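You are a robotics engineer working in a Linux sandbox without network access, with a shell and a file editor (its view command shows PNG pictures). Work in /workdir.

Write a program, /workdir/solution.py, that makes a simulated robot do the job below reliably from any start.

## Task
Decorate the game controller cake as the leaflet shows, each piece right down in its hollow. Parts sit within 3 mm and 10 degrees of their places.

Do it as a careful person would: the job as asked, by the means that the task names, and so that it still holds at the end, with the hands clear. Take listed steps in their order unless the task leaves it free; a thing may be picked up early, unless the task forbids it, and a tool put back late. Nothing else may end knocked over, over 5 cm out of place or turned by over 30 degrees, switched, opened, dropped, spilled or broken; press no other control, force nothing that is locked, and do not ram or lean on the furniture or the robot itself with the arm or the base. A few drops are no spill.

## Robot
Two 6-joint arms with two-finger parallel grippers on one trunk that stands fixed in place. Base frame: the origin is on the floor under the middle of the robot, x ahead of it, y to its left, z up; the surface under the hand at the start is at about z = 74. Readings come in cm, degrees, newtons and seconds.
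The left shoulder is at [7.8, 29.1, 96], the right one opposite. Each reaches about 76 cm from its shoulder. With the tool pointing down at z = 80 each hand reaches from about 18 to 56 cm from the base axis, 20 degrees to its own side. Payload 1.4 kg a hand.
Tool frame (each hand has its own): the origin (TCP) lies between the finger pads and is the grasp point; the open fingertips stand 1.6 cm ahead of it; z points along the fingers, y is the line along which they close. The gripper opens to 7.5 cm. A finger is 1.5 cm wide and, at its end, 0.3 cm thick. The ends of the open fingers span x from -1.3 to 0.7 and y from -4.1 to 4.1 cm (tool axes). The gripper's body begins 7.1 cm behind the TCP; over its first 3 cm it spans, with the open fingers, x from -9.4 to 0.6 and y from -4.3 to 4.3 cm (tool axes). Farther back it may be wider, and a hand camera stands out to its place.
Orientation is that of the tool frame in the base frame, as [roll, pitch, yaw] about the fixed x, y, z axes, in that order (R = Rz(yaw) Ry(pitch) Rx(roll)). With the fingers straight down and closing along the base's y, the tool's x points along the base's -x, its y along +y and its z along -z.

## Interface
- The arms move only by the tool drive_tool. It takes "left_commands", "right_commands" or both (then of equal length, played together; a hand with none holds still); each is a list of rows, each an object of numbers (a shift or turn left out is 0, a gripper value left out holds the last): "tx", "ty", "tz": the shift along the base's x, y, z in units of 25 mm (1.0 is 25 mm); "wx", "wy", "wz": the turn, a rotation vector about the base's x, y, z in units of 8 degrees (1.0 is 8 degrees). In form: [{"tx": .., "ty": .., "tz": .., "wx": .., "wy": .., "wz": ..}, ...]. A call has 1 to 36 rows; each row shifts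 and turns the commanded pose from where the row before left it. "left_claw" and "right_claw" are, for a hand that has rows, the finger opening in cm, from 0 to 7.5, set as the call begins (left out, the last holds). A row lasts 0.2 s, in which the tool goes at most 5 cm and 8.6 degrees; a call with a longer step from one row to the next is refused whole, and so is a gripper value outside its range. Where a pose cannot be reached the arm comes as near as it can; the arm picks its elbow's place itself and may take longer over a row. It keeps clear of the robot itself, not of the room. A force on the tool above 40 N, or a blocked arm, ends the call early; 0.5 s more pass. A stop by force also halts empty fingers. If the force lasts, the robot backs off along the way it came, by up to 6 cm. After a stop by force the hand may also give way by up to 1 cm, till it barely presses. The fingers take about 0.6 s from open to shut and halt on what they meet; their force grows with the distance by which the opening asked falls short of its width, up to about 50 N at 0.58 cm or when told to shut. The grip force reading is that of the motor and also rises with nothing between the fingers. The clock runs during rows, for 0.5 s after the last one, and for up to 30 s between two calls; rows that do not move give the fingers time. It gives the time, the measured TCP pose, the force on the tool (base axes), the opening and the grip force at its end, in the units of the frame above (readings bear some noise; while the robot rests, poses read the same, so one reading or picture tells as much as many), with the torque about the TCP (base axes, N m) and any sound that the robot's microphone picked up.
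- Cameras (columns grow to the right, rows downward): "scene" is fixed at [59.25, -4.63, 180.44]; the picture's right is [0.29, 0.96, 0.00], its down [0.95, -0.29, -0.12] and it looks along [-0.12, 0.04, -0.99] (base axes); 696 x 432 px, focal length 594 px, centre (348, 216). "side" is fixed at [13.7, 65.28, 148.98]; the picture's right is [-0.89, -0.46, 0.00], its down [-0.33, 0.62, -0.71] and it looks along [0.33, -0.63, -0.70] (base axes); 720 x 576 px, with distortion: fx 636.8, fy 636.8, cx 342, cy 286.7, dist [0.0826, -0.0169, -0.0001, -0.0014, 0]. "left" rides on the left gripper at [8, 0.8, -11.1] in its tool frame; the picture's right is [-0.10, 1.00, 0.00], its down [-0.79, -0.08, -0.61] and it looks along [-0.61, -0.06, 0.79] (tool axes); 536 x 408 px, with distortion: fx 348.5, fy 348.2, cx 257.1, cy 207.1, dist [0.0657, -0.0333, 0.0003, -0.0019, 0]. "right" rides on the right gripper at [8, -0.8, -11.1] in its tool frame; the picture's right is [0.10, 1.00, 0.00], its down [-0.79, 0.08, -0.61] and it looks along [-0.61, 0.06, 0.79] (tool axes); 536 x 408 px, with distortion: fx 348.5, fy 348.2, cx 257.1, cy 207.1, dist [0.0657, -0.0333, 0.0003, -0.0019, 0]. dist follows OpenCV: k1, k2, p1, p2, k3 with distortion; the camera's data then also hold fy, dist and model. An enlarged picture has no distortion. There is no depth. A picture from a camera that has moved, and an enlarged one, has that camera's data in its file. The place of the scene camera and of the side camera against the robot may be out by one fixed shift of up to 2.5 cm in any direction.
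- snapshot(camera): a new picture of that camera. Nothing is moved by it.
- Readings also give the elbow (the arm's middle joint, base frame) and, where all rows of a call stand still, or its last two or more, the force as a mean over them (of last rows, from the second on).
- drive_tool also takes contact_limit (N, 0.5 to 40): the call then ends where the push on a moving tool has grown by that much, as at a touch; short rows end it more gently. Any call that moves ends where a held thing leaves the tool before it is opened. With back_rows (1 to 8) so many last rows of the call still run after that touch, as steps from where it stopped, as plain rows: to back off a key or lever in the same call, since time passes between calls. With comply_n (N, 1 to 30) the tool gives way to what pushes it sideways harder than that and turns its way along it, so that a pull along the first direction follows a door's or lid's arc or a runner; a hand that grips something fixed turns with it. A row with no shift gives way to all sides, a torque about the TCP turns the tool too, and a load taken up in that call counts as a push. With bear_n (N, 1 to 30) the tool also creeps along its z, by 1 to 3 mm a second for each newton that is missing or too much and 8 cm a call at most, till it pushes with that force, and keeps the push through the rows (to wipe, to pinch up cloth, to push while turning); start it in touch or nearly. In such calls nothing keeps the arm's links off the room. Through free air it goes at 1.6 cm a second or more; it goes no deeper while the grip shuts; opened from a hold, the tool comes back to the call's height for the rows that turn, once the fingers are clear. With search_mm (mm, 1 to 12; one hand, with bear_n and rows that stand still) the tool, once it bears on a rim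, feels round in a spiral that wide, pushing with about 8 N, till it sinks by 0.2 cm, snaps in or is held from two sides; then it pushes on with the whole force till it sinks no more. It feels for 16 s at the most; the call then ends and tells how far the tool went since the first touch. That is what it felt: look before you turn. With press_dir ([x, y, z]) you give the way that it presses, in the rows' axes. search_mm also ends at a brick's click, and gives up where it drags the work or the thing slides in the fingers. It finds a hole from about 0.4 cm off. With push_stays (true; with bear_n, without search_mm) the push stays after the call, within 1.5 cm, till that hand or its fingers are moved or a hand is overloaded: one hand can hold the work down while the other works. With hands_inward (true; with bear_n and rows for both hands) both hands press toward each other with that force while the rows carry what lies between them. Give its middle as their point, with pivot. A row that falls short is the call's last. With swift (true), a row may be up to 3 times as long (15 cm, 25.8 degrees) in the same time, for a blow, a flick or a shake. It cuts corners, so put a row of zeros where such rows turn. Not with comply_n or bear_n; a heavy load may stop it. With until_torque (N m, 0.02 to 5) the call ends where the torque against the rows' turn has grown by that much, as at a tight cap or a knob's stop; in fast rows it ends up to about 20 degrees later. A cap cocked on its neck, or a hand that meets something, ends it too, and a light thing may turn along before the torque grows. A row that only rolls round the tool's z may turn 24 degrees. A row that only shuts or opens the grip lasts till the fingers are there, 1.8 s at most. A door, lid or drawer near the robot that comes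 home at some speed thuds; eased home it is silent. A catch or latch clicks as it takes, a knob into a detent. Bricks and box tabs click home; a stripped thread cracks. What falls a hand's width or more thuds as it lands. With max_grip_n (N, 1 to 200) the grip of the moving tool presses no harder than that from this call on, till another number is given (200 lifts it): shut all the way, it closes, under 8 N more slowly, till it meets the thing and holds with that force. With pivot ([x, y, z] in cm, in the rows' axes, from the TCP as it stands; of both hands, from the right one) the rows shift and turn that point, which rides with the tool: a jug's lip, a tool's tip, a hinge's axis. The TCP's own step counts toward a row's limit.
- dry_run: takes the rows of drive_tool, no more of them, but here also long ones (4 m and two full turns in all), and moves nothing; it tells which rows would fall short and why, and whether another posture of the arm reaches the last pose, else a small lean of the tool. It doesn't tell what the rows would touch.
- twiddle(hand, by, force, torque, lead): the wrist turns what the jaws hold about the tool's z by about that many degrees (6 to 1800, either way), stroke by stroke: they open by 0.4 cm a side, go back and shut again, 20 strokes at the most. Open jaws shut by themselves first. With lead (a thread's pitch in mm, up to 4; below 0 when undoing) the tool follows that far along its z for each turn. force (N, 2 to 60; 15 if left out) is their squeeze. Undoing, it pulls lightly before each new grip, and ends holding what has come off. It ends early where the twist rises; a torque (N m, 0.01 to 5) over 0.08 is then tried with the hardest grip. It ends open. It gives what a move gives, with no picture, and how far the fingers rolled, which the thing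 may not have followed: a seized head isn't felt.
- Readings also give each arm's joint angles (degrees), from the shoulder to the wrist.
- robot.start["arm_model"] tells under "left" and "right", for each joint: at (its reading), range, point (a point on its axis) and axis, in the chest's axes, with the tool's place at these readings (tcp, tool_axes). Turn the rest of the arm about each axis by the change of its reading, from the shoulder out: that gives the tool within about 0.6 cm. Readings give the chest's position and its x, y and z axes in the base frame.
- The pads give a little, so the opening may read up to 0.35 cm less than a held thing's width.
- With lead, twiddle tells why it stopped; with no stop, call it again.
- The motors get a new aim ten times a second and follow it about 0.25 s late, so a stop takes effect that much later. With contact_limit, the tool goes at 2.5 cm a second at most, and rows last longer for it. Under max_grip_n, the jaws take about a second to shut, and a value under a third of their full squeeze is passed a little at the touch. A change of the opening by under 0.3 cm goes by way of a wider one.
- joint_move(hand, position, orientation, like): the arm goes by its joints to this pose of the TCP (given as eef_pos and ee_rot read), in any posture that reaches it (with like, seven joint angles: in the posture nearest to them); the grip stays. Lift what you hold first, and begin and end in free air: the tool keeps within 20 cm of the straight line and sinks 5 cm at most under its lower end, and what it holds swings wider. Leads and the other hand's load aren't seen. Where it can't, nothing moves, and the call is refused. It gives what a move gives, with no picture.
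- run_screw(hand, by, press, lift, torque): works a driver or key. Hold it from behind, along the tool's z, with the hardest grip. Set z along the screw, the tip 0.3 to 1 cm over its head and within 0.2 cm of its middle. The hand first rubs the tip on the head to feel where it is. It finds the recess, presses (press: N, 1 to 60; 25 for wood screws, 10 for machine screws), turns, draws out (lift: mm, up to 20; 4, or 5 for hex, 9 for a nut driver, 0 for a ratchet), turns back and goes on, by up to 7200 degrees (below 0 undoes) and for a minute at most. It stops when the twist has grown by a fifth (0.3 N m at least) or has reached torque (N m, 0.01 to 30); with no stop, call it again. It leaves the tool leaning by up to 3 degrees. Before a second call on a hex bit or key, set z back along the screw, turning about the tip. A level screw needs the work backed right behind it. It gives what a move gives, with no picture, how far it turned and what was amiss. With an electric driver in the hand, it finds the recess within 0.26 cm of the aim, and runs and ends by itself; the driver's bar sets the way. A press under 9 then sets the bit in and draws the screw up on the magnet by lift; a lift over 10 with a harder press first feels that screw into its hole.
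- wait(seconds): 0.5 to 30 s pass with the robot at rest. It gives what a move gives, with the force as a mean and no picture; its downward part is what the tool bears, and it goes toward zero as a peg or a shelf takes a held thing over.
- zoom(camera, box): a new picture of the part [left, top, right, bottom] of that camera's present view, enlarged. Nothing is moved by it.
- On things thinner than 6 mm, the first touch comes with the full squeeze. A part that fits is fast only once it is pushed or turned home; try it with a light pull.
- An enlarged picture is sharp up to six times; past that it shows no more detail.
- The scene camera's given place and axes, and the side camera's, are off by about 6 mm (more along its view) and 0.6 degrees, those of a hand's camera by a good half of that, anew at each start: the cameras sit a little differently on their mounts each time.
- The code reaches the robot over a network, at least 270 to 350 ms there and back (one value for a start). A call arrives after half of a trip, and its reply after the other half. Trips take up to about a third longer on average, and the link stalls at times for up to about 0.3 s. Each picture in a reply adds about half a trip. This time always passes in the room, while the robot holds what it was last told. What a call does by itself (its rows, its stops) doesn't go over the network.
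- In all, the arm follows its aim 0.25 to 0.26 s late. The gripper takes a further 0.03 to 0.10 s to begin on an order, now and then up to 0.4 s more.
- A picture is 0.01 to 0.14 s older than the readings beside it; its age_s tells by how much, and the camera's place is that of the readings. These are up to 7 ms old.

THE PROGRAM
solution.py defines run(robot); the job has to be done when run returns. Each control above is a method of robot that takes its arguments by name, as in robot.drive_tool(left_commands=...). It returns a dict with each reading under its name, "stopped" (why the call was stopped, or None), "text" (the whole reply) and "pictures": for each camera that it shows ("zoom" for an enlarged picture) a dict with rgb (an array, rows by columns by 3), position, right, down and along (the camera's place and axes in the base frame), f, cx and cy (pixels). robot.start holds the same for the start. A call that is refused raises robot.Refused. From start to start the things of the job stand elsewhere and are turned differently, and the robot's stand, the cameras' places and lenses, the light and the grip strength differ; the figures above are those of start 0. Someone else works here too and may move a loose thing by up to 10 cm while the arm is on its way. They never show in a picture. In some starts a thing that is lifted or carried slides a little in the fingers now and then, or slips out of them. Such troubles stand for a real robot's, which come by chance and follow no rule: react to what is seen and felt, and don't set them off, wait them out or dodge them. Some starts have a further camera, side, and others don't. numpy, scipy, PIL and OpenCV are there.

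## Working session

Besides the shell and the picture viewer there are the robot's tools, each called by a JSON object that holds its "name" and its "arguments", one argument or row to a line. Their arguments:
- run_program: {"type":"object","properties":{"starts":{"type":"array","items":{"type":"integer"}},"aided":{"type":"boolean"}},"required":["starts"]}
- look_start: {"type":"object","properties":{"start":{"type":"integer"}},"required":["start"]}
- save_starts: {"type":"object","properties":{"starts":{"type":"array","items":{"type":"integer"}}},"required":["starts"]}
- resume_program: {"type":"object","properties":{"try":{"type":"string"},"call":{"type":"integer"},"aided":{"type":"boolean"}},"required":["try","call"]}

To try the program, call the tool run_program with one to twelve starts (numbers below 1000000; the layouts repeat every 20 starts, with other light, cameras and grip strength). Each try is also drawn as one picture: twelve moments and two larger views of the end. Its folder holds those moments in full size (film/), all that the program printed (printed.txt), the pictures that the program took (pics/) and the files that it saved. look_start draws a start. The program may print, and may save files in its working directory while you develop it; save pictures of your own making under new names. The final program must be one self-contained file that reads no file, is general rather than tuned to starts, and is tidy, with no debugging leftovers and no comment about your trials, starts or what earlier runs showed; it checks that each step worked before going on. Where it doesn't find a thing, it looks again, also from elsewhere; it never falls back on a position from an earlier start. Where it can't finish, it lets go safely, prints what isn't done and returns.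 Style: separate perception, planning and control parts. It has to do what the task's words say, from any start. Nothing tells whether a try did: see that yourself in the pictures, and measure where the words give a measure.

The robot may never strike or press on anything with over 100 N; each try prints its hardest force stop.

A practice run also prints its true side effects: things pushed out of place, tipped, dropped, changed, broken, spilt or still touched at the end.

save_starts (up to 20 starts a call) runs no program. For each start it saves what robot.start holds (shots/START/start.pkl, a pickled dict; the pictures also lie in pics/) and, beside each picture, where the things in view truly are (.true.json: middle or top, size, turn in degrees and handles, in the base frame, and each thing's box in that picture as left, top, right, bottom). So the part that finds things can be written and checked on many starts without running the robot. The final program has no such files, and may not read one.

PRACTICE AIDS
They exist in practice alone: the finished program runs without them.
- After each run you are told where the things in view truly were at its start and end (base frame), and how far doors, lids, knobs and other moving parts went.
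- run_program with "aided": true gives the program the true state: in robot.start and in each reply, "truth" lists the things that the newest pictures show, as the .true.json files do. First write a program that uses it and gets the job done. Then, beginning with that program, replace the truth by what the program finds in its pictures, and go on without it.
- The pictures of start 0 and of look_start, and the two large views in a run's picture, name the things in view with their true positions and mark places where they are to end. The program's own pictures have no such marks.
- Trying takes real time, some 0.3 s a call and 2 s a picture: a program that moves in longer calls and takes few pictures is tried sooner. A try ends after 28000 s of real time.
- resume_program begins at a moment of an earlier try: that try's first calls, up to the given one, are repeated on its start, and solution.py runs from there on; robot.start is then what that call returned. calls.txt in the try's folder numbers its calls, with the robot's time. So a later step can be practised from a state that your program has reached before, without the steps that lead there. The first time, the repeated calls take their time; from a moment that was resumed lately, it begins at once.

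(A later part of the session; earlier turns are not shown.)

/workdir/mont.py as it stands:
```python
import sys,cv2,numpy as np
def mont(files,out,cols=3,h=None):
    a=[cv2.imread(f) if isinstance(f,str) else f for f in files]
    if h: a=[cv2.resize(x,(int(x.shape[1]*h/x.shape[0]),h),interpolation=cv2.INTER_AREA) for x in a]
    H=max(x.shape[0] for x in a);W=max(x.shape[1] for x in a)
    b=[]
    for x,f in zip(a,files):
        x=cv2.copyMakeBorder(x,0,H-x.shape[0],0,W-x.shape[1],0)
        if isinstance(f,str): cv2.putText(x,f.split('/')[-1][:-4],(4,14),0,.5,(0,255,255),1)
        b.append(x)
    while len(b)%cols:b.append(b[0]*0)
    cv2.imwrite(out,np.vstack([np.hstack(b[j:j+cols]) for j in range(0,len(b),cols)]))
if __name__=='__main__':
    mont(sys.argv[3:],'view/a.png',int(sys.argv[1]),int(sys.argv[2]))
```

```bash
cd /workdir && cat src/h_*.py; cat exp/devtail.py; cat dev.py
```

```text
# =====================================================================================================================
# Control: driving one arm, its gripper and its camera.
# =====================================================================================================================


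class Arm:
    """Drives an arm by its joint angles and makes up for the friction and the slack in its joints.

    A joint stays where it is while its aim is within a band about it, whose middle is off by a sag. So a move is
    aimed at the far edge of the band, and ends with the aim back in the middle. Both are learnt from move to move.
    """

    BAND = np.array([0.5, 1.3, 0.95, 0.78, 0.72, 0.9]) * DEG  # half widths
    SCATTER = np.array([0.12, 0.27, 0.35, 0.27, 0.1, 0.15]) * DEG  # of where a joint stops
    PLAY = np.array([0.17, 0.1, 0.1, 0.1, 0.1, 0.13]) * DEG
    GRIP_FORCE = 22

    def __init__(self, robot, side):
        self.robot, self.side, self.other = robot, side, None
        self.body = Body(side, robot.start)
        self.kinematics = self.body.kinematics
        lens = robot.start["pictures"][side]
        self.picture_size, self.focal, self.centre = np.array(lens["rgb"].shape[1::-1]), lens["f"], (lens["cx"], lens["cy"])
        self.read = self.aim = self.kinematics.solve(read_pose(robot.start, side))
        self.slack, self.band, self.sag = np.zeros(6), self.BAND, np.zeros(6)
        self.opening = robot.start[side + "_gripper_width"]
        self.piece = self.grasp = self.hold = None  # what it holds, how, and the pose of that in the tool's frame
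        self.home = self.stance(18, 5, 24, 5, 5)

    def stance(self, out, bearing, height, lean, heading):
        """Angles for a tool pose given about the arm's base: bearing and heading count outward, height from the table."""
        bearing, heading = np.sign(self.kinematics.base[1]) * np.array([bearing, heading]) * DEG
        position = self.kinematics.base * [1, 1, 0] + [out * np.cos(bearing), out * np.sin(bearing), TABLE_LEVEL + height]
        return self.kinematics.solve(pose(about(2, heading) @ about(1, -lean * DEG) @ Kinematics.DOWN, position))

    @property
    def angles(self):
        return self.read - self.slack * self.body.slack()

    @property
    def tool(self):
        return self.body.tool(self.angles)

    def load_points(self):
        return carry(self.hold, self.piece.shape.points) if self.piece else np.zeros((0, 3))

    def parts(self, tool=None):
        """Convex parts of the arm, for leaving it out of the other camera's pictures."""
        tool, joints = self.tool if tool is None else tool, self.kinematics.joints(self.angles)
        ball = rounded_box(np.full(3, 2 * LINK_RADIUS), LINK_RADIUS)
        return ([carry(tool, part) for part in gripper_parts(self.opening) + [CAMERA_BOX]]
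                + [np.r_[ball + start, ball + end] for start, end in zip(joints, joints[1:])])

    def call(self, control, **arguments):
        try:
            return getattr(self.robot, control)(**arguments)
        except self.robot.Refused as refusal:
            raise Setback(f"{control} was refused: {refusal}") from refusal

    def note(self, tool):
        read = self.kinematics.solve(tool)
        self.slack = np.clip(self.slack + (read - self.read) / self.PLAY, -1, 1)
        self.read = read

    def take_in(self, reply, aim):
        """Notes the reply to a move that was to end at this aim."""
        self.note(read_pose(reply, self.side))
        self.opening = reply[self.side + "_gripper_width"]
        self.aim = self.read if reply["stopped"] else aim
        if self.piece and self.opening < self.grasp.widths[0] - 0.7:
            raise Setback(f"the {self.lose().name} slipped out of the fingers")
        if reply["stopped"]:
            raise Setback(f"the {self.side} arm was stopped: {reply['stopped']}")

    def lose(self):
        """Takes the piece as no longer held, and as being somewhere near where it was. Returns it."""
        piece, self.piece = self.piece, None
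        piece.pose, piece.sure = self.tool @ self.hold, False
        return piece

    def drive(self, aims, **options):
        """Sends joint aims, a row for each."""
        for first in range(0, len(aims), 36):
            tools = self.kinematics.forward([self.aim, *aims[first:first + 36]])
            steps = [difference(to, start) / np.repeat([2.5, 8 * DEG], 3) for start, to in zip(tools, tools[1:])]
            rows = [dict(zip(("tx", "ty", "tz", "wx", "wy", "wz"), step.tolist())) for step in steps]
            self.take_in(self.call("drive_tool", **{self.side + "_commands": rows}, **options), aims[first + len(rows) - 1])

    def rows_to(self, start, goal, step):
        """Aims from one aim to another, so that the tool goes at most `step` cm and twice as many degrees a row."""
        tools = self.kinematics.forward(np.linspace(start, goal, 9))
        moves = 8 * np.array([difference(to, at) for at, to in zip(tools, tools[1:])])
        size = max(np.linalg.norm(moves[:, :3], axis=1).max(), np.linalg.norm(moves[:, 3:], axis=1).max() / DEG / 2,
                   np.abs(goal - start).max() / DEG / 2)
        return list(np.linspace(start, goal, int(size / step) + 2)[1:])

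    def follow(self, corners, step, pause=0, free=True):
        """Moves the joints straight from corner to corner, with so many rows of rest at each. Returns their misses.

        The bands are learnt only from a move that is meant to be free of any touch.
        """
        aims, at, ways = [self.aim], self.angles, np.zeros(6)
        for corner in corners:
            turned = (np.abs(corner - at) > 0.005 * DEG) & (np.sign(corner - at) != ways)
            ways = np.where(turned, np.sign(corner - at), ways)
            if turned.any():
                aims += self.rows_to(aims[-1], at - self.sag + ways * self.band * np.where(turned, 0.8, 1), 3.5)
            aims += self.rows_to(aims[-1], corner - self.sag + ways * self.band, step)
            aims, at = aims + [aims[-1]] * pause, corner
        self.drive(aims[1:] + [aims[-1]] * (2 - pause) + self.rows_to(aims[-1], at - self.sag, 3.5))
        misses = self.angles - at
        if free:
            lesson = np.clip(misses, -0.8 * DEG, 0.8 * DEG)
            self.sag = np.clip(self.sag + 0.25 * lesson * (ways != 0), -1.5 * DEG, 1.5 * DEG)
            self.band = np.clip(self.band - 0.12 * lesson * ways, 0.5 * self.BAND, 1.7 * self.BAND)
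        return misses

    def swing(self, corners):
        """A long move through free air. If it ends far off, the robot has lost count of the rows and is told the pose anew."""
        if np.abs(self.follow(corners, 3.0 if self.piece else 3.8, 1)).max() > 1.6 * DEG:
            tool = self.kinematics.forward(self.aim)
            turned = Rotation.from_matrix(tool[:3, :3]).as_euler("xyz", degrees=True)
            self.take_in(self.call("joint_move", hand=self.side, position=tool[:3, 3].tolist(), orientation=turned.tolist(),
                                   like=self.kinematics.to_readings(self.aim).tolist()), self.aim)
            self.follow(corners[-1:], 1.5)

    def line(self, start, goal):
        """Corners that take the tool straight from one pose to another."""
        move = difference(goal, start)
        parts = np.linspace(0, 1, int(np.linalg.norm(move[:3]) / 1.5) + 2)[1:]
        corners = self.body.angles(np.array([nudged(start, part * move) for part in parts]))
        if not np.isfinite(corners).all():
            raise Setback("the place is out of reach")
        return list(corners)

    def slide(self, tool, step=1.2, free=True):
        self.follow(self.line(self.tool, tool), step, free=free)

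    def correction(self, goal, frame, tolerances, loose=()):
        """The joint steps that best bring a frame that rides on the tool to the goal.

        Only those joints are used whose moving is worth their scatter; that of the loose joints doesn't count.
        """
        now, free = self.tool @ frame, np.isin(np.arange(6), loose)
        miss = difference(goal, now) / tolerances
        slopes = np.array([difference(self.body.tool(self.angles + 1e-3 * way) @ frame, now) for way in np.eye(6)]).T
        slopes, options = slopes / 1e-3 / tolerances[:, None], []
        for chosen in itertools.product((False, True), repeat=6):
            used = np.array(chosen) | free
            step = used * np.linalg.lstsq(np.r_[slopes * used, np.eye(6) / (5 * DEG)], np.r_[miss, np.zeros(6)], rcond=None)[0]
            scatter = np.sum((slopes * (used & ~free) * self.SCATTER / 2) ** 2)
            options.append((np.sum((slopes @ step - miss) ** 2) + scatter + 0.7 * np.any(used & ~free), step))
        return min(options, key=lambda option: option[0])[1]

    def trim(self, goal, frame, tolerances, loose=(), moves=5, free=True):
        """Brings a frame that rides on the tool to within tolerances of a goal nearby, but for what the loose joints can do.

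        Returns the number of moves that this took.
        """
        for count in range(moves):
            step = np.where(np.isin(np.arange(6), loose), 0, self.correction(goal, frame, tolerances, loose))
            if not step.any():
                return count
            self.follow([self.angles + 0.85 * step], 1.0, free=free)
        return moves

    def hover(self, tool, height):
        """Goes to where the shoulder alone can lower the tool by this height to a pose."""
        lever = np.linalg.norm(tool[:2, 3] - self.kinematics.base[:2])
        self.slide(self.body.tool(self.body.angles(tool) - height / lever * np.eye(6)[SHOULDER]))

    def dip(self, goal, frame, tolerances, depth):
        """Lowers a frame to the goal by the shoulder alone, which keeps it on a known arc, and then straight on down."""
        corner = self.angles + self.correction(goal, frame, tolerances, [SHOULDER]) * np.eye(6)[SHOULDER]
        tool = self.body.tool(corner)
        self.follow([corner] + self.line(tool, shifted(tool, -depth * EZ)), 0.25, 1, False)

    def wriggle(self, tool):
        """Presses toward a pose while the aims circle about it, so that a piece that bears on a rim slips in."""
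        aims = []
        for angle in np.arange(1, 25) * 45 * DEG:
            way = self.body.angles(shifted(tool, 0.2 * about(2, angle)[:, 0])) - self.body.angles(tool)
            aims.append(self.body.angles(tool) - self.sag + way + self.band * np.tanh(way / (0.3 * DEG)) * angle / (6 * np.pi))
        aims = [aim + self.band * np.eye(6)[SHOULDER] for aim in aims]
        self.drive(self.rows_to(self.aim, aims[0], 1.0) + aims[1:])
        self.ease()

    def ease(self):
        """Stops pressing."""
        self.drive(self.rows_to(self.aim, self.angles - self.sag, 1.0))

    def spread(self, opening):
        """Sets the fingers so far apart."""
        self.piece = None
        self.drive([self.aim] * 3, **{self.side + "_claw": float(min(opening, OPEN))})

    def shut(self):
        self.drive([self.aim] * 6, **{self.side + "_claw": 0.0}, max_grip_n=self.GRIP_FORCE)

    def look(self, point=None, span=None, pixel=None, zoom=1.0):
        """A view that is enlarged about a pixel, or about a point so that it is `span` cm high there."""
        size = self.picture_size
        if point is not None:
            inner = carry(inverse(self.tool @ self.body.mount), [point])[0]
            pixel, zoom = inner[:2] / inner[2] * self.focal + self.centre, np.clip(size[1] * inner[2] / self.focal / span, 1, 6)
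        half = size / 2 / zoom
        middle = np.clip(size / 2 if pixel is None else pixel, half, size - half)
        picture = self.call("zoom", camera=self.side, box=np.r_[middle - half, middle + half].tolist())["pictures"]["zoom"]
        self.note(camera_pose(picture) @ inverse(self.body.given_mount))
        return View(picture, self.body, np.r_[self.read, self.slack], self.opening, self.other.parts())

# ---------------- dev instrumentation ----------------
import pickle, time, traceback, functools, sys
np.set_printoptions(precision=2,suppress=True,linewidth=200)
EVENTS=[]; COUNT=[0]; MOVES=[]; JOB=[None]; T0=time.time(); CALLS=[0]; LAST=[None]; TRUTH={}; LOG=open('log.txt','w')
def snap_scene(sc): return dict(cake=sc.cake.copy(),pieces=[(p.name,p.pose.copy(),p.sure) for p in sc.pieces])
def vinfo(v): return dict(n=v.n,pose=v.pose.copy(),tool=v.tool.copy(),focal=v.focal,centre=v.centre,opening=v.opening,tint=v.tint,other=v.other_arm,posture=v.posture,side=v.side)
def sinfo(s): return dict(view=vinfo(s.view),hidden=np.packbits(s.hidden),doubt=s.doubt,depth_doubt=s.depth_doubt,floor=s.floor)
_print=print
def P(*a): _print(f'[{COUNT[0]}|{CALLS[0]}]',*a,file=LOG,flush=True)
def print(*a):
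    P('!!!',*a); ex=sys.exc_info()[1]
    if ex is not None and not isinstance(ex,Setback): traceback.print_exc(file=LOG); _print('EXC',end=' ')
    _print(f'[{COUNT[0]}]',*[str(x)[:90] for x in a],flush=True)
def wrap(owner,name,after=None,before=None):
    f=getattr(owner,name) if owner else globals()[name]
    def g(*a,**k):
        c=before(*a,**k) if before else None
        r=f(*a,**k)
        if after: after(r,c,*a,**k)
        return r
    setattr(owner,name,g) if owner else globals().__setitem__(name,g)
def caller(n=3): return sys._getframe(n).f_code.co_name
def a_call(r,c,arm,control,**k):
    CALLS[0]+=1; LAST[0]=r
    if r.get('stopped'): P('STOPPED',r['stopped'])
    for l in r['text'].split('\n'):
        if 'sound' in l.lower() or 'thud' in l.lower(): P('SOUND',l[:150])
    if r.get('truth') and control=='zoom': TRUTH[COUNT[0]+1]=r['truth']
    if control=='joint_move': P('joint_move',arm.side)
wrap(Arm,'call',a_call)
def a_look(v,c,arm,*a,**k): COUNT[0]+=1; v.n=COUNT[0]; v.side=arm.side; EVENTS.append(('look',vinfo(v)))
wrap(Arm,'look',a_look)
wrap(Arm,'follow',lambda r,c,arm,corners,*a,**k: MOVES.append(dict(side=arm.side,start=c[0],corners=np.array(corners),end=arm.angles,sag=c[1],band=c[2],n=COUNT[0],by=caller(),force=LAST[0].get(arm.side+'_wrist_force'))),lambda arm,*a,**k:(arm.angles,arm.sag.copy(),arm.band.copy()))
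def dsc(f): return f"{f.place[:3,3]} tilt {angle_between(f.place[:3,2],EZ)/DEG:.0f} s{np.round(f.supports,2)}"
DOME=[]
wrap(None,'dome_evidence',lambda r,c,*a:DOME.append(r))
def a_loc(r,c,scene,thing,views,near,reach):
    f,clear=r
    P('locate',thing.name,dsc(f),'clear' if clear else 'UNCLEAR','el',[int(np.arcsin(-unit(near-v.pose[:3,3])[2])/DEG) for v in views],np.round(DOME,1) if DOME else ''); EVENTS.append(('locate',dict(name=thing.name,views=[vinfo(v) for v in views],near=near,reach=reach,place=f.place,scene=snap_scene(scene),index=scene.pieces.index(thing) if thing in scene.pieces else None)))
wrap(None,'locate',a_loc,lambda *a:DOME.clear())
def domes(thing,f,sights): return np.round([dome_evidence(s,shifted(f.place,d)) for s,d in zip(sights,f.drifts)],1) if thing.shape is BUTTON else ''
def a_refit(f,c,thing,start,sights,firm,reach,axis):
    d=difference(f.place,start); P(' ',caller(),d[:3],np.round(d[3:]/DEG,1),'s',np.round(f.supports,2),f.seen,domes(thing,f,sights)); EVENTS.append(('refit',dict(name=thing.name,start=start,sights=[sinfo(s) for s in sights],firm=firm,reach=reach,axis=axis,place=f.place,drifts=f.drifts,by=caller())))
wrap(None,'refit',a_refit)
def a_anchor(f,c,view,scene,guess,hidden,reach):
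    EVENTS.append(('anchor',dict(view=vinfo(view),guess=guess,hidden=np.packbits(hidden),reach=reach,place=f.place,scene=snap_scene(scene),support=f.support)))
    if f.support<.7 or f.seen<40 or VERBOSE: P('    rims',view.side,difference(f.place,guess)[:3],f'{f.support:.2f}',f.seen)
wrap(None,'fit_rims',a_anchor)
def a_meas(cake,c,job,arm,hollow,cakes,reach):
    R=inverse(cake)@arm.tool@arm.hold; P('    over seat',R[:3,3]-hollow.seat()[:3,3],'tilt %.1f'%(np.arccos(min(1,abs(R[2,2])))/DEG),'yaw %.1f'%(wrapped(4*np.arctan2(R[1,0],R[0,0]))/4/DEG))
wrap(Decorator,'measure',a_meas)
def resid(arm,goal,frame,tol,loose=(),**k):
    q=arm.angles+(arm.correction(goal,frame,tol,loose)*np.eye(6)[SHOULDER] if loose else 0); return difference(goal,arm.body.tool(q)@frame)[:3]
wrap(Arm,'trim',lambda r,c,arm,*a,**k:P('    trim',c,'->',resid(arm,*a,**k),r),resid)
wrap(Arm,'dip',lambda r,c,arm,goal,frame,tol,depth:(P('  dip %.2f'%depth,'sunk',difference(goal,arm.tool@frame)[:3],'F',LAST[0].get(arm.side+'_wrist_force')),RIM.__setitem__(0,(goal,frame))))
RIM=[None]
wrap(Arm,'wriggle',lambda r,c,arm,tool:P('  WRIGGLE sunk',difference(RIM[0][0],arm.tool@RIM[0][1])[:3]))
wrap(Arm,'slide',lambda r,c,arm,tool,*a,**k:P('  pressed',difference(tool,arm.tool)[:3]) if caller()=='put_down' and a else None)
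wrap(Arm,'shut',lambda r,c,arm:P('  shut',arm.side,arm.opening,'lean %.0f'%(np.arcsin(-arm.tool[2,0])/DEG),'tips %.2f'%JOB[0].tips(arm)))
Decorator.tips=lambda job,arm:(lambda p:(p[:,2]-job.scene.ground()[cells(p)]).min())(carry(arm.tool,gripper_points(arm.opening,4)))
wrap(Handling,'choose_destination',lambda r,c,h,arm,m:P('dest',r[1][:3,3],'tilt %.0f'%(angle_between(r[1][:3,2],EZ)/DEG),'IN' if r[2] else 'LAYOVER','bend %.0f'%((r[0][2]-arm.kinematics.crank)/DEG),'lean %.0f'%(np.arcsin(-arm.body.tool(r[0])[2,0])/DEG)))
_ft=fit_thing
def fit_thing(thing,start,sights,firm,reach=.4,prior=None,drifts=None):
    f=_ft(thing,start,sights,firm,reach,prior,drifts)
    if sys._getframe(1).f_code.co_name=='is_seated':
        d=difference(f.place,start); P('seated?',thing.name,d[:3],np.round(d[3:]/DEG,1),np.round(f.supports,2),f.seen,domes(thing,f,sights)); EVENTS.append(('refit',dict(name=thing.name,start=start,sights=[sinfo(s) for s in sights],firm=firm,reach=reach,axis=EZ,place=f.place,drifts=f.drifts,by='seated')))
    return f
wrap(Decorator,'__init__',lambda r,c,job,robot:JOB.__setitem__(0,job))
def b_fill(job,h):
    if h not in job.filled: P('=====',h.piece,'t %.0f cpu %.0f sim %.0f'%(time.time()-T0,time.process_time(),LAST[0].get('time',0))); dump()
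wrap(Decorator,'fill',None,b_fill)
wrap(Lookout,'search',lambda r,c,job,name,near,looks:P('search ->',r and r.pose[:3,3]),lambda job,name,near,looks:P('SEARCH',name,near))
wrap(Lookout,'follow_cake',lambda r,c,job:P('FOLLOW CAKE',difference(job.scene.cake,c)),lambda job:job.scene.cake.copy())
wrap(Lookout,'face',lambda r,c,job,arm,*a:None if r else P('NO VIEW',arm.side))
wrap(Body,'fit_mount',lambda r,c,body,view:P('mount %.2f'%r))
def a_survey(views,c,job):
    sc=job.scene; P('cake',sc.cake[:3,3],'%.1f'%np.degrees(np.arctan2(sc.cake[1,0],sc.cake[0,0])),len(sc.boards),len(sc.holders))
    EVENTS.append(('scene',dict(cake=sc.cake,boards=[b.pose for b in sc.boards],holders=[b.pose for b in sc.holders],open=np.packbits(sc.open),bounds=np.float16(sc.bounds-sc.table),views=[vinfo(v) for v in views],
      bodies={a.side:(a.body.mount,a.body.tint,a.body.errors) for a in job.arms})))
wrap(Lookout,'survey',a_survey)
def dump():
    st={k:(v if k!='pictures' else {c:{a:b for a,b in p.items() if a!='rgb'} for c,p in v.items()}) for k,v in JOB[0].arms[0].robot.start.items()}
    pickle.dump(dict(events=EVENTS,moves=MOVES,start=st,truth=TRUTH),open('ev.pkl','wb'))
_run=run
def run(robot):
    cv2.setNumThreads(1)
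    try: _run(robot)
    except Exception: traceback.print_exc(file=sys.stdout); traceback.print_exc(file=LOG)
    finally:
        P('end t %.0f cpu %.0f'%(time.time()-T0,time.process_time())); dump(); LOG.close()
import sys,glob,json,pickle,os,time
exec(compile(''.join(open(f).read() for f in sorted(glob.glob('/workdir/src/[a-z]_*.py'))),'/workdir/.all.py','exec'))
open('/workdir/.all.py','w').write(''.join(open(f).read() for f in sorted(glob.glob('/workdir/src/[a-z]_*.py'))))
from mont import mont
np.set_printoptions(precision=2,suppress=True,linewidth=170)
def rd(r,h): return pose(Rotation.from_euler('xyz',r[h+'_ee_rot'],degrees=True).as_matrix(),r[h+'_eef_pos'])
def loadpic(f):
    p={k:(np.array(v) if isinstance(v,list) else v) for k,v in json.load(open(f[:-4]+'.json')).items()}
    p['rgb']=cv2.imread(f)[...,::-1].copy(); p['file']=f; return p
def campose(p):
    u,_,vt=np.linalg.svd(np.c_[p['right'],p['down'],p['along']]); return pose(u@vt,p['position'])
def picfiles(run):
    return sorted([f for f in glob.glob(run+'/pics/*.png') if not os.path.basename(f).startswith('000')],key=lambda f:int(os.path.basename(f).split('_')[0]))
def loadlog(run):
    L=pickle.load(open(run+'/log.pkl','rb')); fs=iter(picfiles(run))
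    for e in L[1:]:
        for c,p in e[2].get('pictures',{}).items(): p['file']=next(fs)
    return L
SURVEYS=['data/s%d'%s for s in(29,24,33,35,37,39,20,25)]
def shots(run):
    L=loadlog(run); out=[]
    for name,kw,r,ex in L:
        if name=='zoom':
            p=loadpic(r['pictures']['zoom']['file']); out.append(dict(ex['tag'],pic=p))
    return L[0][2],out
def bgr(v,gain=1.3): return np.uint8(np.clip(v.image[...,::-1]*gain,0,255)).copy()
def dots(im,px,col=(0,255,0),r=0):
    for p in px:
        if np.abs(p).max()<5000: cv2.circle(im,(int(round(p[0])),int(round(p[1]))),r,col,-1)
    return im
def draw_thing(im,v,shape,place,col=(0,255,0)): return dots(im,v.project(carry(place,silhouette(v,shape,place)[0])),col)
def draw_cake(im,v,cake,col=(0,255,0)): return dots(im,rim_samples(v,cake,v.gripper)[1],col)
PAL=dict(wood=(90,140,180),tan=(60,170,220),purple=(200,70,130),teal=(160,150,70),blue=(200,50,0),white=(255,255,255),black=(0,0,0),brown=(20,50,100),pink=(200,130,255),red=(0,0,255),orange=(0,130,255),yellow=(0,255,255),green=(0,200,0))
def classes(v): return np.uint8(sum(v.shares[k][...,None]*np.array(PAL[k]) for k in v.shares))
def load_views(run):
    st,S=shots(run); st['pictures']={h:loadpic(f'{run}/pics/000_{h}.png') for h in('left','right')} if os.path.exists(f'{run}/pics/000_left.json') else st['pictures']
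    B={h:Body(h,st) for h in('left','right')}; V=[]
    for s in S:
        b=B[s['side']]; q=b.kinematics.solve(campose(s['pic'])@inverse(b.given_mount))
        v=View(s['pic'],b,np.r_[q,s['slack']],s['opening']); v.tag=s['tag']; v.side=s['side']; V.append(v)
    return st,B,V
def load_cal(run):
    st,B,V=load_views(run)
    cake,c=pickle.load(open(run+'/cal.pkl','rb'))
    for h in B: B[h].mount,B[h].tint,B[h].errors=c[h]
    for v in V: v.update()
    tr=[t for t in st['truth'] if 'controller' in t['name']][0]
    W=cake@inverse(pose(about(2,tr['yaw']*DEG),np.array(tr['centre'])+[0,0,3]))  # true world -> my world
    return st,B,V,cake,W
class Run:
    def __init__(s,run):
        s.run=run; d=pickle.load(open(run+'/ev.pkl','rb')); s.events,s.moves,s.start=d['events'],d['moves'],d['start']; s.files=picfiles(run)
        st=dict(s.start); s.B={h:Body(h,st) for h in('left','right')}
        e=[e for k,e in s.events if k=='scene']
        if e:
            s.sc=e[0]
            for h,b in s.B.items(): b.mount,b.tint,b.errors=s.sc['bodies'][h]
    def of(s,kind): return [e for k,e in s.events if k==kind]
    def view(s,i):
        if isinstance(i,int): i=[e for e in s.of('look') if e['n']==i][0]
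        v=View(loadpic(s.files[i['n']-1]),s.B[i['side']],i['posture'],i['opening'],i['other']); v.n=i['n']; v.side=i['side']
        if i['n']>16: v.pose,v.tool=i['pose'],i['tool']
        return v
    def sight(s,i):
        v=s.view(i['view']); return Sight(v,np.unpackbits(i['hidden'])[:v.gripper.size].reshape(v.gripper.shape)>0,i['doubt'],i['depth_doubt'],i['floor'])
    def scene(s,snap=None):
        sc=object.__new__(Scene); e=s.sc; sc.cake=e['cake']; sc.table=sc.cake[2,3]-6
        sc.boards=[Thing('box',BOARD,('teal',),p) for p in e['boards']]; sc.holders=[Thing('box',HOLDER,('white',),p) for p in e['holders']]
        sc.open=np.unpackbits(e['open'])[:PLAN[...,0].size].reshape(PLAN.shape[:2])>0; sc.bounds=np.float32(e['bounds'])+np.float32(sc.table); sc.pieces=[]
        if snap: sc.cake=snap['cake']; sc.pieces=[Thing(n,*PIECES[n],p,u) for n,p,u in snap['pieces']]
        return sc
```

```bash
cd /workdir && cat src/i_*.py
```

```text
# =====================================================================================================================
# The job: looking round, then picking, regrasping and setting in piece by piece, with a check after each step.
# =====================================================================================================================

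# Poses of each hand for a look round, and for another: distance and bearing from its base, height, lean and heading.
SURVEYS = (((25, 8, 25, 5, 8), (33, 4, 29, 15, 4), (37, -32, 28, 15, -15), (29, -42, 25, 5, -15)),
           ((42, -10, 30, 30, -10), (42, -30, 30, 30, -30), (22, -20, 26, 0, -20)))
HOVER = 0.6  # how far over its hollow a piece is lined up
MISHAPS = (Setback, ValueError, cv2.error)  # a fit to a bad picture may fail in its arithmetic


class Lookout:
    """Moves the arms about and keeps the scene up to date with their cameras."""

    def __init__(self, robot):
        self.arms = left, right = Arm(robot, "left"), Arm(robot, "right")
        left.other, right.other = right, left
        self.scene, self.filled = None, {}  # filled: for each hollow that is done, its piece

    def rise(self, arm, planner):
        path = planner.ascent(arm, arm.angles)
        if len(path) > 1:
            arm.follow(path[:0:-3][::-1], 1.2)

    def travel(self, arm, goals, planner):
        """Takes the arm to the first of the goals that it can get to, if need be by parking the other. Tells whether it did."""
        self.rise(arm, planner)
        for may_park in (not arm.other.piece, False):
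            for goal in goals:
                corners = planner.route(arm, goal)
                if corners:
                    arm.swing(corners)
                    return True
            if may_park:
                self.park(arm.other)
        return False

    def park(self, arm):
        if np.abs(arm.angles - arm.home).max() > 3 * DEG:
            planner = Planner(self.scene, arm.piece)
            self.rise(arm, planner)
            arm.swing(planner.route(arm, arm.home) or [raised(arm.angles, 10), arm.home])

    def make_room(self, arm, angles, gap):
        """Parks the other arm if it is idle and would be nearer than this to the arm at these angles."""
        if not arm.other.piece and gap_between(balls(arm.body, angles), balls(arm.other.body, arm.other.angles)) < gap:
            self.park(arm.other)

    def face(self, arm, planner, target, radius, cost):
        """Brings an empty hand's camera to a good place for seeing the target. Tells whether it did."""
        if arm.opening < 7:
            self.rise(arm, planner)
            arm.spread(OPEN)
        goals = planner.viewpoints(arm, target, radius, cost, arm.other.angles if arm.other.piece else arm.other.home)
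        if not len(goals):
            return False
        self.make_room(arm, goals[0], 12)
        return np.abs(goals[0] - arm.angles).max() < 2 * DEG or self.travel(arm, goals[:6], planner)

    def peer(self, planner, target, radius, cost, span, far=False):
        """A view of the target by the nearer, or the farther, of the empty hands that can get to one."""
        for arm in sorted(self.arms, key=lambda arm: np.linalg.norm(target - arm.kinematics.base), reverse=far):
            if not arm.piece and self.face(arm, planner, target, radius, cost):
                return arm.look(target, span)
        raise Setback("neither hand can get a view")

    def survey(self):
        """Looks over the table with both hands, and calibrates them on the cake. Returns the views."""
        views = []
        for arm in self.arms:
            arm.spread(OPEN)
            arm.swing([arm.home])
        for stances in SURVEYS:
            views += [view for arm in self.arms for view in self.look_round(arm, stances)]
            cake = self.calibrate(views, None)
            if cake is not None:
                break
        else:
            raise Setback("the cake is not to be seen")
        self.scene = Scene(cake, views)
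        planner = Planner(self.scene)
        for arm in self.arms:
            toward = unit((cake[:3, 3] - arm.kinematics.base) * [1, 1, 0])
            for heading, elevation in ((-30, 60), (0, 30), (30, 50)):
                direction = about(2, heading * DEG) @ toward - np.tan(elevation * DEG) * EZ
                if self.face(arm, planner, cake[:3, 3], 3, looking_along(direction, 30)):
                    views.append(arm.look(cake[:3, 3], 27))
            self.park(arm)
        self.scene = Scene(self.calibrate(views, cake), views)
        return views

    def look_round(self, arm, stances):
        """Views from these stances. The camera is set right by the table's colour and the own fingers on the way."""
        views = []
        for stance in stances:
            arm.swing([arm.stance(*stance)])
            views.append(arm.look())
            if arm.body.mount is arm.body.given_mount:
                arm.body.tint = views[-1].wood_tint()
                arm.body.fit_mount(arm.look(carry(arm.tool, [-EX])[0], 8.5))
        arm.swing([arm.home])
        return views

    def calibrate(self, views, cake):
        """Calibrates the arms on the cake, which is near the given pose if there is one. Returns its pose, if known."""
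        bodies = [arm.body for arm in self.arms]
        for _ in range(3 if cake is None else 2):
            for view in views:
                view.update()
            found = [find_cake(view, TABLE_LEVEL + CAKE_HEIGHT, view.covered) if cake is None else
                     fit_cake(view, cake, view.covered, firmness(1, 1.5 * DEG), 2) for view in views]
            found = [(view, fit, information) for view, (fit, information) in zip(views, found) if fit.support > 0.55 and fit.seen > 60]
            if not found:
                break
            best = max((fit for _, fit, _ in found), key=lambda fit: fit.support ** 2 * fit.seen)
            cake = calibrate(bodies, [(view, inverse(view.pose) @ fit.place, information) for view, fit, information in found],
                             best.place if cake is None else cake)
        for view in views:
            view.update()
        return cake

    def follow_cake(self):
        """Finds the cake anew, and takes what sits in it along."""
        scene = self.scene
        for arm in self.arms:
            self.park(arm)
        for far in (False, True):
            view = self.peer(Planner(scene), scene.cake[:3, 3], 4, looking_along(EX - 2 * EZ, 38), 40, far)
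            fit, _ = find_cake(view, scene.cake[2, 3], view.covered)
            if fit.support > 0.4 and fit.seen > 60:
                move = difference(fit.place, scene.cake) * [1, 1, 0, 0, 0, 1]
                cake = nudged(scene.cake, move) if np.any(np.abs(move) > spreads(0.6, 1.5 * DEG)) else scene.cake
                for piece in self.filled.values():
                    piece.pose = cake @ inverse(scene.cake) @ piece.pose
                scene.cake = cake
                return

    def examine(self, piece):
        """Looks closely, from up to four sides, at where a piece is thought to be. Tells whether it is there."""
        scene, shape, offset = self.scene, piece.shape, abs(piece.shape.parts[0][:, 2].mean())
        near = np.minimum(piece.pose[:3, 3], [np.inf, np.inf, scene.ground()[cells(piece.pose[:3, 3])] + shape.size[2] / 2 + offset])
        piece.pose, piece.sure = pose(piece.pose[:3, :3], near), False
        planner, views, seen, axis = Planner(scene, piece), [], {}, EZ
        for elevation in (60, 25, 45, 45):
            cost = looking_down(elevation, [near - view.pose[:3, 3] for view in views], axis=axis)
            views.append(self.peer(planner, near, shape.radius, cost, 2 * shape.radius + 4 * offset + (3.5 if views else 6.5)))
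            pixel = scene.pick_out(views[-1], piece.name, near, 2 + shape.radius)
            if pixel is not None:
                seen[views[-1]] = pixel
                near = meeting_point(seen, seen.values(), near)
            if 2 * len(seen) < len(views):
                break
            if len(views) > 1:
                fit, clear = locate(scene, piece, views, near, 1 + offset)
                support = sorted(fit.supports)[-2]
                piece.pose, piece.sure, axis = fit.place, support > 0.45, fit.place[:3, 2] if shape is BUTTON else EZ
                if clear and support > 0.62:
                    break
        return piece.sure

    def take_stock(self, views):
        """Finds the pieces that the views show, and looks at each closely; then searches for those that are missing."""
        scene, wanted = self.scene, [hollow.piece for hollow in HOLLOWS]
        likely = {name: [place for place, _ in scene.candidates(views, name)] for name in PIECES}
        for name, places in likely.items():
            scene.pieces += [Thing(name, *PIECES[name], pose(position=place)) for place in places[:max(1, wanted.count(name))]]
        missing = []
        for piece in sorted(scene.pieces, key=lambda piece: -piece.pose[1, 3]):
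            if not self.confirm(piece):
                missing.append(piece)
        for piece in missing:
            self.search(piece.name, piece.pose[:3, 3], 12 if piece.name in wanted else 2)

    def confirm(self, piece):
        """Tells whether a close look finds the piece, and strikes it from the scene if not."""
        try:
            self.examine(piece)
        except MISHAPS as mishap:
            print(f"{piece.name}: {mishap}")
        if not piece.sure:
            self.scene.pieces.remove(piece)
        return piece.sure

    def search(self, name, near, looks):
        """Looks round for a piece, first near a place and then wherever it hasn't looked yet. Returns it, if found."""
        scene, tried = self.scene, []
        reach = np.min([np.linalg.norm(PLAN - arm.kinematics.base[:2], axis=-1) for arm in self.arms], 0)
        unseen = np.float32(scene.open & (reach < 68) & (PLAN[..., 0] > 20))
        unseen *= 0.05 + np.exp(-(np.linalg.norm(PLAN - near[:2], axis=-1) / 12) ** 2)
        for number in range(looks):
            ground = scene.ground()
            index = np.unravel_index(np.argmax(blurred(unseen, 3 / CELL) * scene.open), unseen.shape)
            target = np.r_[PLAN[index], ground[index] + 1]
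            unseen *= np.where(np.linalg.norm(PLAN - target[:2], axis=-1) < 5, 0.3, 1)
            try:
                view = self.peer(Planner(scene), target, 1, looking_along(-EZ, 32), 30, number % 3 == 2)
            except Setback:
                continue
            unseen *= np.where(scene.overlooked(view), 0.03, 1)
            for place, _ in sorted(scene.spot(view, name), key=lambda spot: -spot[1])[:3]:
                if all(np.linalg.norm(place - other) > 2 for other in tried[-6:]):
                    tried.append(place)
                    scene.pieces.append(Thing(name, *PIECES[name], pose(position=place)))
                    if self.confirm(scene.pieces[-1]):
                        return scene.pieces[-1]
        return None


class Decorator(Lookout):
    """Takes the pieces to their hollows."""

    def __init__(self, robot):
        super().__init__(robot)
        self.tried, self.misfits = [], 0  # stances used for the present hollow; insertions tried with the present hold

    def spare(self, hollow):
        """A piece for the hollow, seen closely; None if none is to be found."""
        seat = (self.scene.cake @ hollow.seat())[:3, 3]
        loose = [piece for piece in self.scene.pieces if piece.name == hollow.piece and piece not in self.filled.values()]
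        loose.sort(key=lambda piece: (piece.sure, np.linalg.norm(piece.pose[:3, 3] - seat)))
        if loose and (loose[0].sure or self.confirm(loose[0])):
            return loose[0]
        return self.search(hollow.piece, loose[0].pose[:3, 3] if loose else seat, 14) or (loose[1:] or [None])[0]

    def approach(self, arm, angles, planner):
        """Takes the arm to where it can come straight down to these angles."""
        self.tried.append((arm, angles))
        self.make_room(arm, angles, 5)
        if not self.travel(arm, planner.ascent(arm, angles)[-1:], planner):
            raise Setback(f"there is no clear way for the {arm.side} arm")

    def pick(self, handling):
        """Picks up the piece. Returns the arm that holds it."""
        piece, choice = handling.piece, handling.choose_grasp()
        piece.sure = False
        if not choice:
            raise Setback(f"there is no way to grasp the {piece.name}")
        arm, angles, grasp = choice
        tool, width = arm.body.tool(angles), grasp.widths[0]
        self.rise(arm, handling)
        arm.spread(width + 2 * PICK_GAP)
        self.approach(arm, angles, handling)
        for part in (0.4, 0):
            tool = self.aim_at(arm, piece, tool)
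            arm.slide(shifted(tool, part * (arm.tool[2, 3] - tool[2, 3]) * EZ), free=part > 0)
        if np.linalg.norm(difference(tool, arm.tool)[:3]) > 0.7:
            raise Setback(f"the fingers are held up beside the {piece.name}")
        arm.trim(tool, np.eye(4), spreads(0.1, 2.5 * DEG), moves=2, free=False)
        hold = gripped(piece.shape, inverse(arm.tool) @ piece.pose)
        arm.shut()
        if not width - 0.5 < arm.opening < width + 0.3:
            arm.spread(width + 2 * PICK_GAP)
            raise Setback(f"the fingers missed the {piece.name}")
        arm.piece, arm.grasp, arm.hold, self.misfits = piece, grasp, hold, 0
        self.rise(arm, handling)
        self.check_hold(arm)
        return arm

    def aim_at(self, arm, piece, tool):
        """Looks at a piece that is about to be grasped. Returns the tool's pose for that, as it now needs to be."""
        scene, middle = self.scene, piece.pose[:3, 3]
        view = arm.look(middle, 2 * piece.shape.radius + 4)
        floor = scene.ground()[cells(middle)]
        sight = Sight(view, scene.hidden(view, middle, floor, piece), floor=scene.sunk_below(floor))
        fit = refit(piece, piece.pose, [sight], firmness([0.3, 0.3, 0.1], np.array([1, 1, 3]) * DEG), 1.0, EZ)
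        if fit.seen < 0.3 * len(silhouette(view, piece.shape, piece.pose)[0]):
            return tool
        move = difference(fit.place, piece.pose)
        if fit.support < 0.45 or np.linalg.norm(move[:3]) > 1.0 or np.linalg.norm(move[3:]) > 10 * DEG:
            raise Setback(f"the {piece.name} is no longer where it was")
        tool = shifted(tool, move[:3]) if piece.shape.round else fit.place @ inverse(piece.pose) @ tool
        piece.pose = fit.place
        return tool

    def check_hold(self, arm):
        """Looks how the piece sits in the fingers."""
        view = arm.look((arm.tool @ arm.hold)[:3, 3], 2 * arm.piece.shape.radius + 2.5)
        firm = firmness([0.25, 0.08, 0.25], np.array([1.5, 5, 1.5]) * DEG, view.tool[:3, :3])
        fit = refit(arm.piece, view.tool @ arm.hold, [Sight(view, view.covered)], firm, 1.0, view.tool[:3, 1])
        if fit.support > 0.5:
            arm.hold = inverse(view.tool) @ fit.place

    def put_down(self, arm, handling, angles, place):
        """Leaves the held piece on the table, to be grasped anew."""
        piece, tool = arm.piece, arm.body.tool(angles)
        self.approach(arm, angles, handling)
        self.check_hold(arm)
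        lowest = np.r_[carry(tool, arm.load_points()), carry(tool, gripper_points(arm.opening, 4)) - 0.2 * EZ][:, 2].min()
        tool = shifted(tool, (place[2, 3] - piece.shape.drop(place[:3, :3]) - lowest) * EZ)
        arm.slide(shifted(tool, 1.5 * EZ))
        arm.slide(shifted(tool, -0.3 * EZ), 0.4, False)
        arm.ease()
        piece.pose = pose(nearest_rest(piece.shape, place[:3, :3])[0], (arm.tool @ arm.hold)[:3, 3])
        arm.spread(arm.opening + 2 * PICK_GAP + 0.1)
        self.rise(arm, handling)

    def watch(self, arm, target, span, cakes, reach, hidden=()):
        """A view of a place on the cake that is set right by the cake's rims, and whether they showed.

        `cakes` holds the cake's pose as each arm last saw it, and is kept up to date.
        """
        view = arm.look(target, span)
        fit = fit_rims(view, self.scene, cakes[arm], view.mask(hidden, 0.3), reach)
        if fit.support > 0.45:
            cakes[arm] = fit.place
        return view.anchored(cakes[arm], self.scene.cake), fit.support > 0.45

    def measure(self, arm, hollow, cakes, reach):
        """Sees with both cameras where the held piece is over the cake. Returns the cake's pose as the arm should take it."""
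        scene, piece = self.scene, arm.piece
        target = carry(scene.cake, [(*hollow.place, piece.shape.size[2] / 2)])[0]
        load = [carry(arm.tool @ arm.hold, part) for part in piece.shape.parts]
        views, anchored = zip(*(self.watch(each, target, 9 + piece.shape.size[2], cakes, reach, load) for each in (arm, arm.other)))
        if not any(anchored):
            self.follow_cake()
            raise Setback("the cake's hollows are not where they were")
        own, start = views[0], views[0].tool @ arm.hold
        covers = [own.gripper, views[1].mask(arm.parts(own.tool), 0.2)]
        sights = [Sight(view, cover | scene.hidden(view, start[:3, 3], scene.cake[2, 3], piece, False), 0.01 if exact else 0.3, 0.3)
                  for view, cover, exact in zip(views, covers, anchored)]
        fit = refit(piece, start, sights, firmness(0.4, np.array([1.5, 4, 1.5]) * DEG, own.tool[:3, :3]), 1.0, own.tool[:3, 1])
        if max(fit.supports) < 0.55:
            self.check_hold(arm)
            raise Setback(f"the {piece.name} doesn't show clearly in the fingers")
        arm.hold = inverse(own.tool) @ shifted(fit.place, fit.drifts[0])
        return arm.tool @ arm.hold @ inverse(fit.place) @ scene.cake

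    def insert(self, arm, handling, angles, place):
        """Sets the held piece into its hollow while the other hand's camera watches, and lets go of it."""
        scene, hollow, piece = self.scene, handling.hollow, arm.piece
        seat = pose((inverse(scene.cake) @ place)[:3, :3], hollow.seat()[:3, 3])
        target, cakes = carry(scene.cake, [(*hollow.place, 0.4)])[0], dict.fromkeys(self.arms, scene.cake)
        self.misfits += 1
        self.approach(arm, angles, handling)
        own_ray = target - (arm.body.tool(angles) @ arm.body.mount)[:3, 3]
        self.face(arm.other, handling, target, 0.8, looking_down(32, [own_ray], 75))
        if not any(self.try_entering(arm, hollow, seat, cakes, arm.body.tool(angles), reach) for reach in (1.0, 0.3, 0.3)):
            raise Setback(f"the {piece.name} won't go into its hollow")
        piece.pose = scene.cake @ seat
        arm.spread(arm.opening + 2 * RELEASE_GAP + 0.1)
        arm.slide(shifted(arm.tool, 1.5 * EZ), 0.5, False)
        self.rise(arm, handling)
        views = [self.watch(each, piece.pose[:3, 3], 9 + piece.shape.size[2], cakes, 0.5, piece.parts()) for each in (arm, arm.other)]
        if not is_seated(scene, piece, views):
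            raise Setback(f"the {piece.name} doesn't seem to sit right")
        piece.sure, self.filled[hollow] = True, piece

    def try_entering(self, arm, hollow, seat, cakes, planned, reach):
        """Lines the held piece up over its hollow and lowers it. Tells whether it went in; lifts it again if not."""
        shape = arm.piece.shape
        foot = pose(position=-shape.size[2] / 2 * seat[2, :3])
        tolerances = spreads([0.04, 0.04, 0.08], np.array([1.5, 1.5, 10 if shape.round else 2.6 / shape.radius]) * DEG)
        for look in range(4):
            cake = self.measure(arm, hollow, cakes, 0.3 if look else reach)
            rim, frame = cake @ shifted(seat, hollow.depth * EZ) @ foot, arm.hold @ foot
            tool = rim @ inverse(frame)
            room = carry(inverse(cake) @ tool, gripper_points(arm.opening, 4))[:, 2].min()
            if room < min(hollow.depth, 1) - 0.22 or np.linalg.norm(difference(tool, planned)[3:]) > 9 * DEG:
                raise Setback(f"the {arm.piece.name} sits otherwise in the fingers than was planned for")
            miss = difference(rim, arm.tool @ frame)
            if np.linalg.norm(miss[:2]) > 0.8 or not 0.3 < -miss[2] < 1.6 * HOVER:
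                arm.hover(tool, HOVER)
            elif arm.trim(rim, frame, tolerances, [SHOULDER]) < 1 + look:
                break
        depth = min(hollow.depth + 0.2, room)
        arm.dip(rim, frame, tolerances, depth)
        if difference(rim, arm.tool @ frame)[2] < min(0.45 * depth, 0.8):
            arm.wriggle(shifted(tool, -min(depth, 0.6) * EZ))
            if difference(rim, arm.tool @ frame)[2] > 0.25:
                arm.slide(shifted(arm.tool, (depth - difference(rim, arm.tool @ frame)[2]) * -EZ), 0.25, False)
        arm.ease()
        if difference(rim, arm.tool @ frame)[2] > min(0.45 * depth, 0.8):
            return True
        arm.slide(shifted(arm.tool, (difference(rim, arm.tool @ frame)[2] + HOVER) * EZ), 0.5, False)
        return False

    def advance(self, hollow):
        """Takes a piece one move nearer to the hollow. Tells whether there is a piece to go on with."""
        arm = next((arm for arm in self.arms if arm.piece), None)
        if arm:
            arm.ease()
        piece = arm.piece if arm else self.spare(hollow)
        if piece is None:
            return False
        if not arm and lies_at(piece.shape, piece.pose, self.scene.cake @ hollow.seat(), 0.35):
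            self.filled[hollow] = piece
            return True
        handling = Handling(self.scene, self.arms, piece, hollow, self.tried)
        arm = arm or self.pick(handling)
        angles, place, final = handling.choose_destination(arm, self.misfits < 3)
        (self.insert if final else self.put_down)(arm, handling, angles, place)
        return True

    def fill(self, hollow):
        """Works at a hollow till its piece sits in it, or till too much has gone wrong."""
        self.tried = []
        for _ in range(16):
            try:
                if hollow in self.filled or not self.advance(hollow):
                    break
            except MISHAPS as mishap:
                print(f"{hollow.piece}: {mishap}")
        self.let_go(hollow)

    def let_go(self, hollow):
        """Puts down whatever is still held."""
        for arm in self.arms * 3:
            try:
                if arm.piece:
                    handling = Handling(self.scene, self.arms, arm.piece, hollow, self.tried)
                    self.put_down(arm, handling, *handling.refuge(arm))
            except MISHAPS as mishap:
                print(f"{hollow.piece}: {mishap}")

    def inspect(self):
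        """Looks at the whole cake with each hand. A hollow whose piece doesn't show right down in it counts as empty again."""
        scene, views = self.scene, {hollow: [] for hollow in self.filled}
        cakes, middle = dict.fromkeys(self.arms, scene.cake), scene.cake[:3, 3]
        for arm in self.arms:
            if self.face(arm, Planner(scene), middle, 4, looking_along(unit(middle - arm.kinematics.base) - 0.7 * EZ, 34)):
                view = self.watch(arm, middle, 24, cakes, 1.0)
                for seen in views.values():
                    seen.append(view)
            self.park(arm)
        for hollow, seen in views.items():
            if seen and not is_seated(scene, self.filled[hollow], seen):
                self.filled.pop(hollow).sure = False

    def decorate(self):
        """Takes the leaflet's steps in their order, and within a step the hollows that are farther away first."""
        for _ in range(3):
            for step in STEPS:
                for hollow in sorted(step, key=lambda hollow: -(self.scene.cake @ hollow.seat())[0, 3]):
                    self.fill(hollow)
                if not all(hollow in self.filled for hollow in step):
                    break
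            else:
                self.inspect()
            if len(self.filled) == len(HOLLOWS):
                return


def run(robot):
    job = Decorator(robot)
    try:
        job.take_stock(job.survey())
        job.decorate()
        for arm in job.arms:
            job.park(arm)
    except MISHAPS as mishap:
        print(f"Stopping: {mishap}")
    undone = [hollow.piece for hollow in HOLLOWS if hollow not in job.filled]
    print("Not in place: " + ", ".join(undone) if undone else "All pieces are in place.")
```

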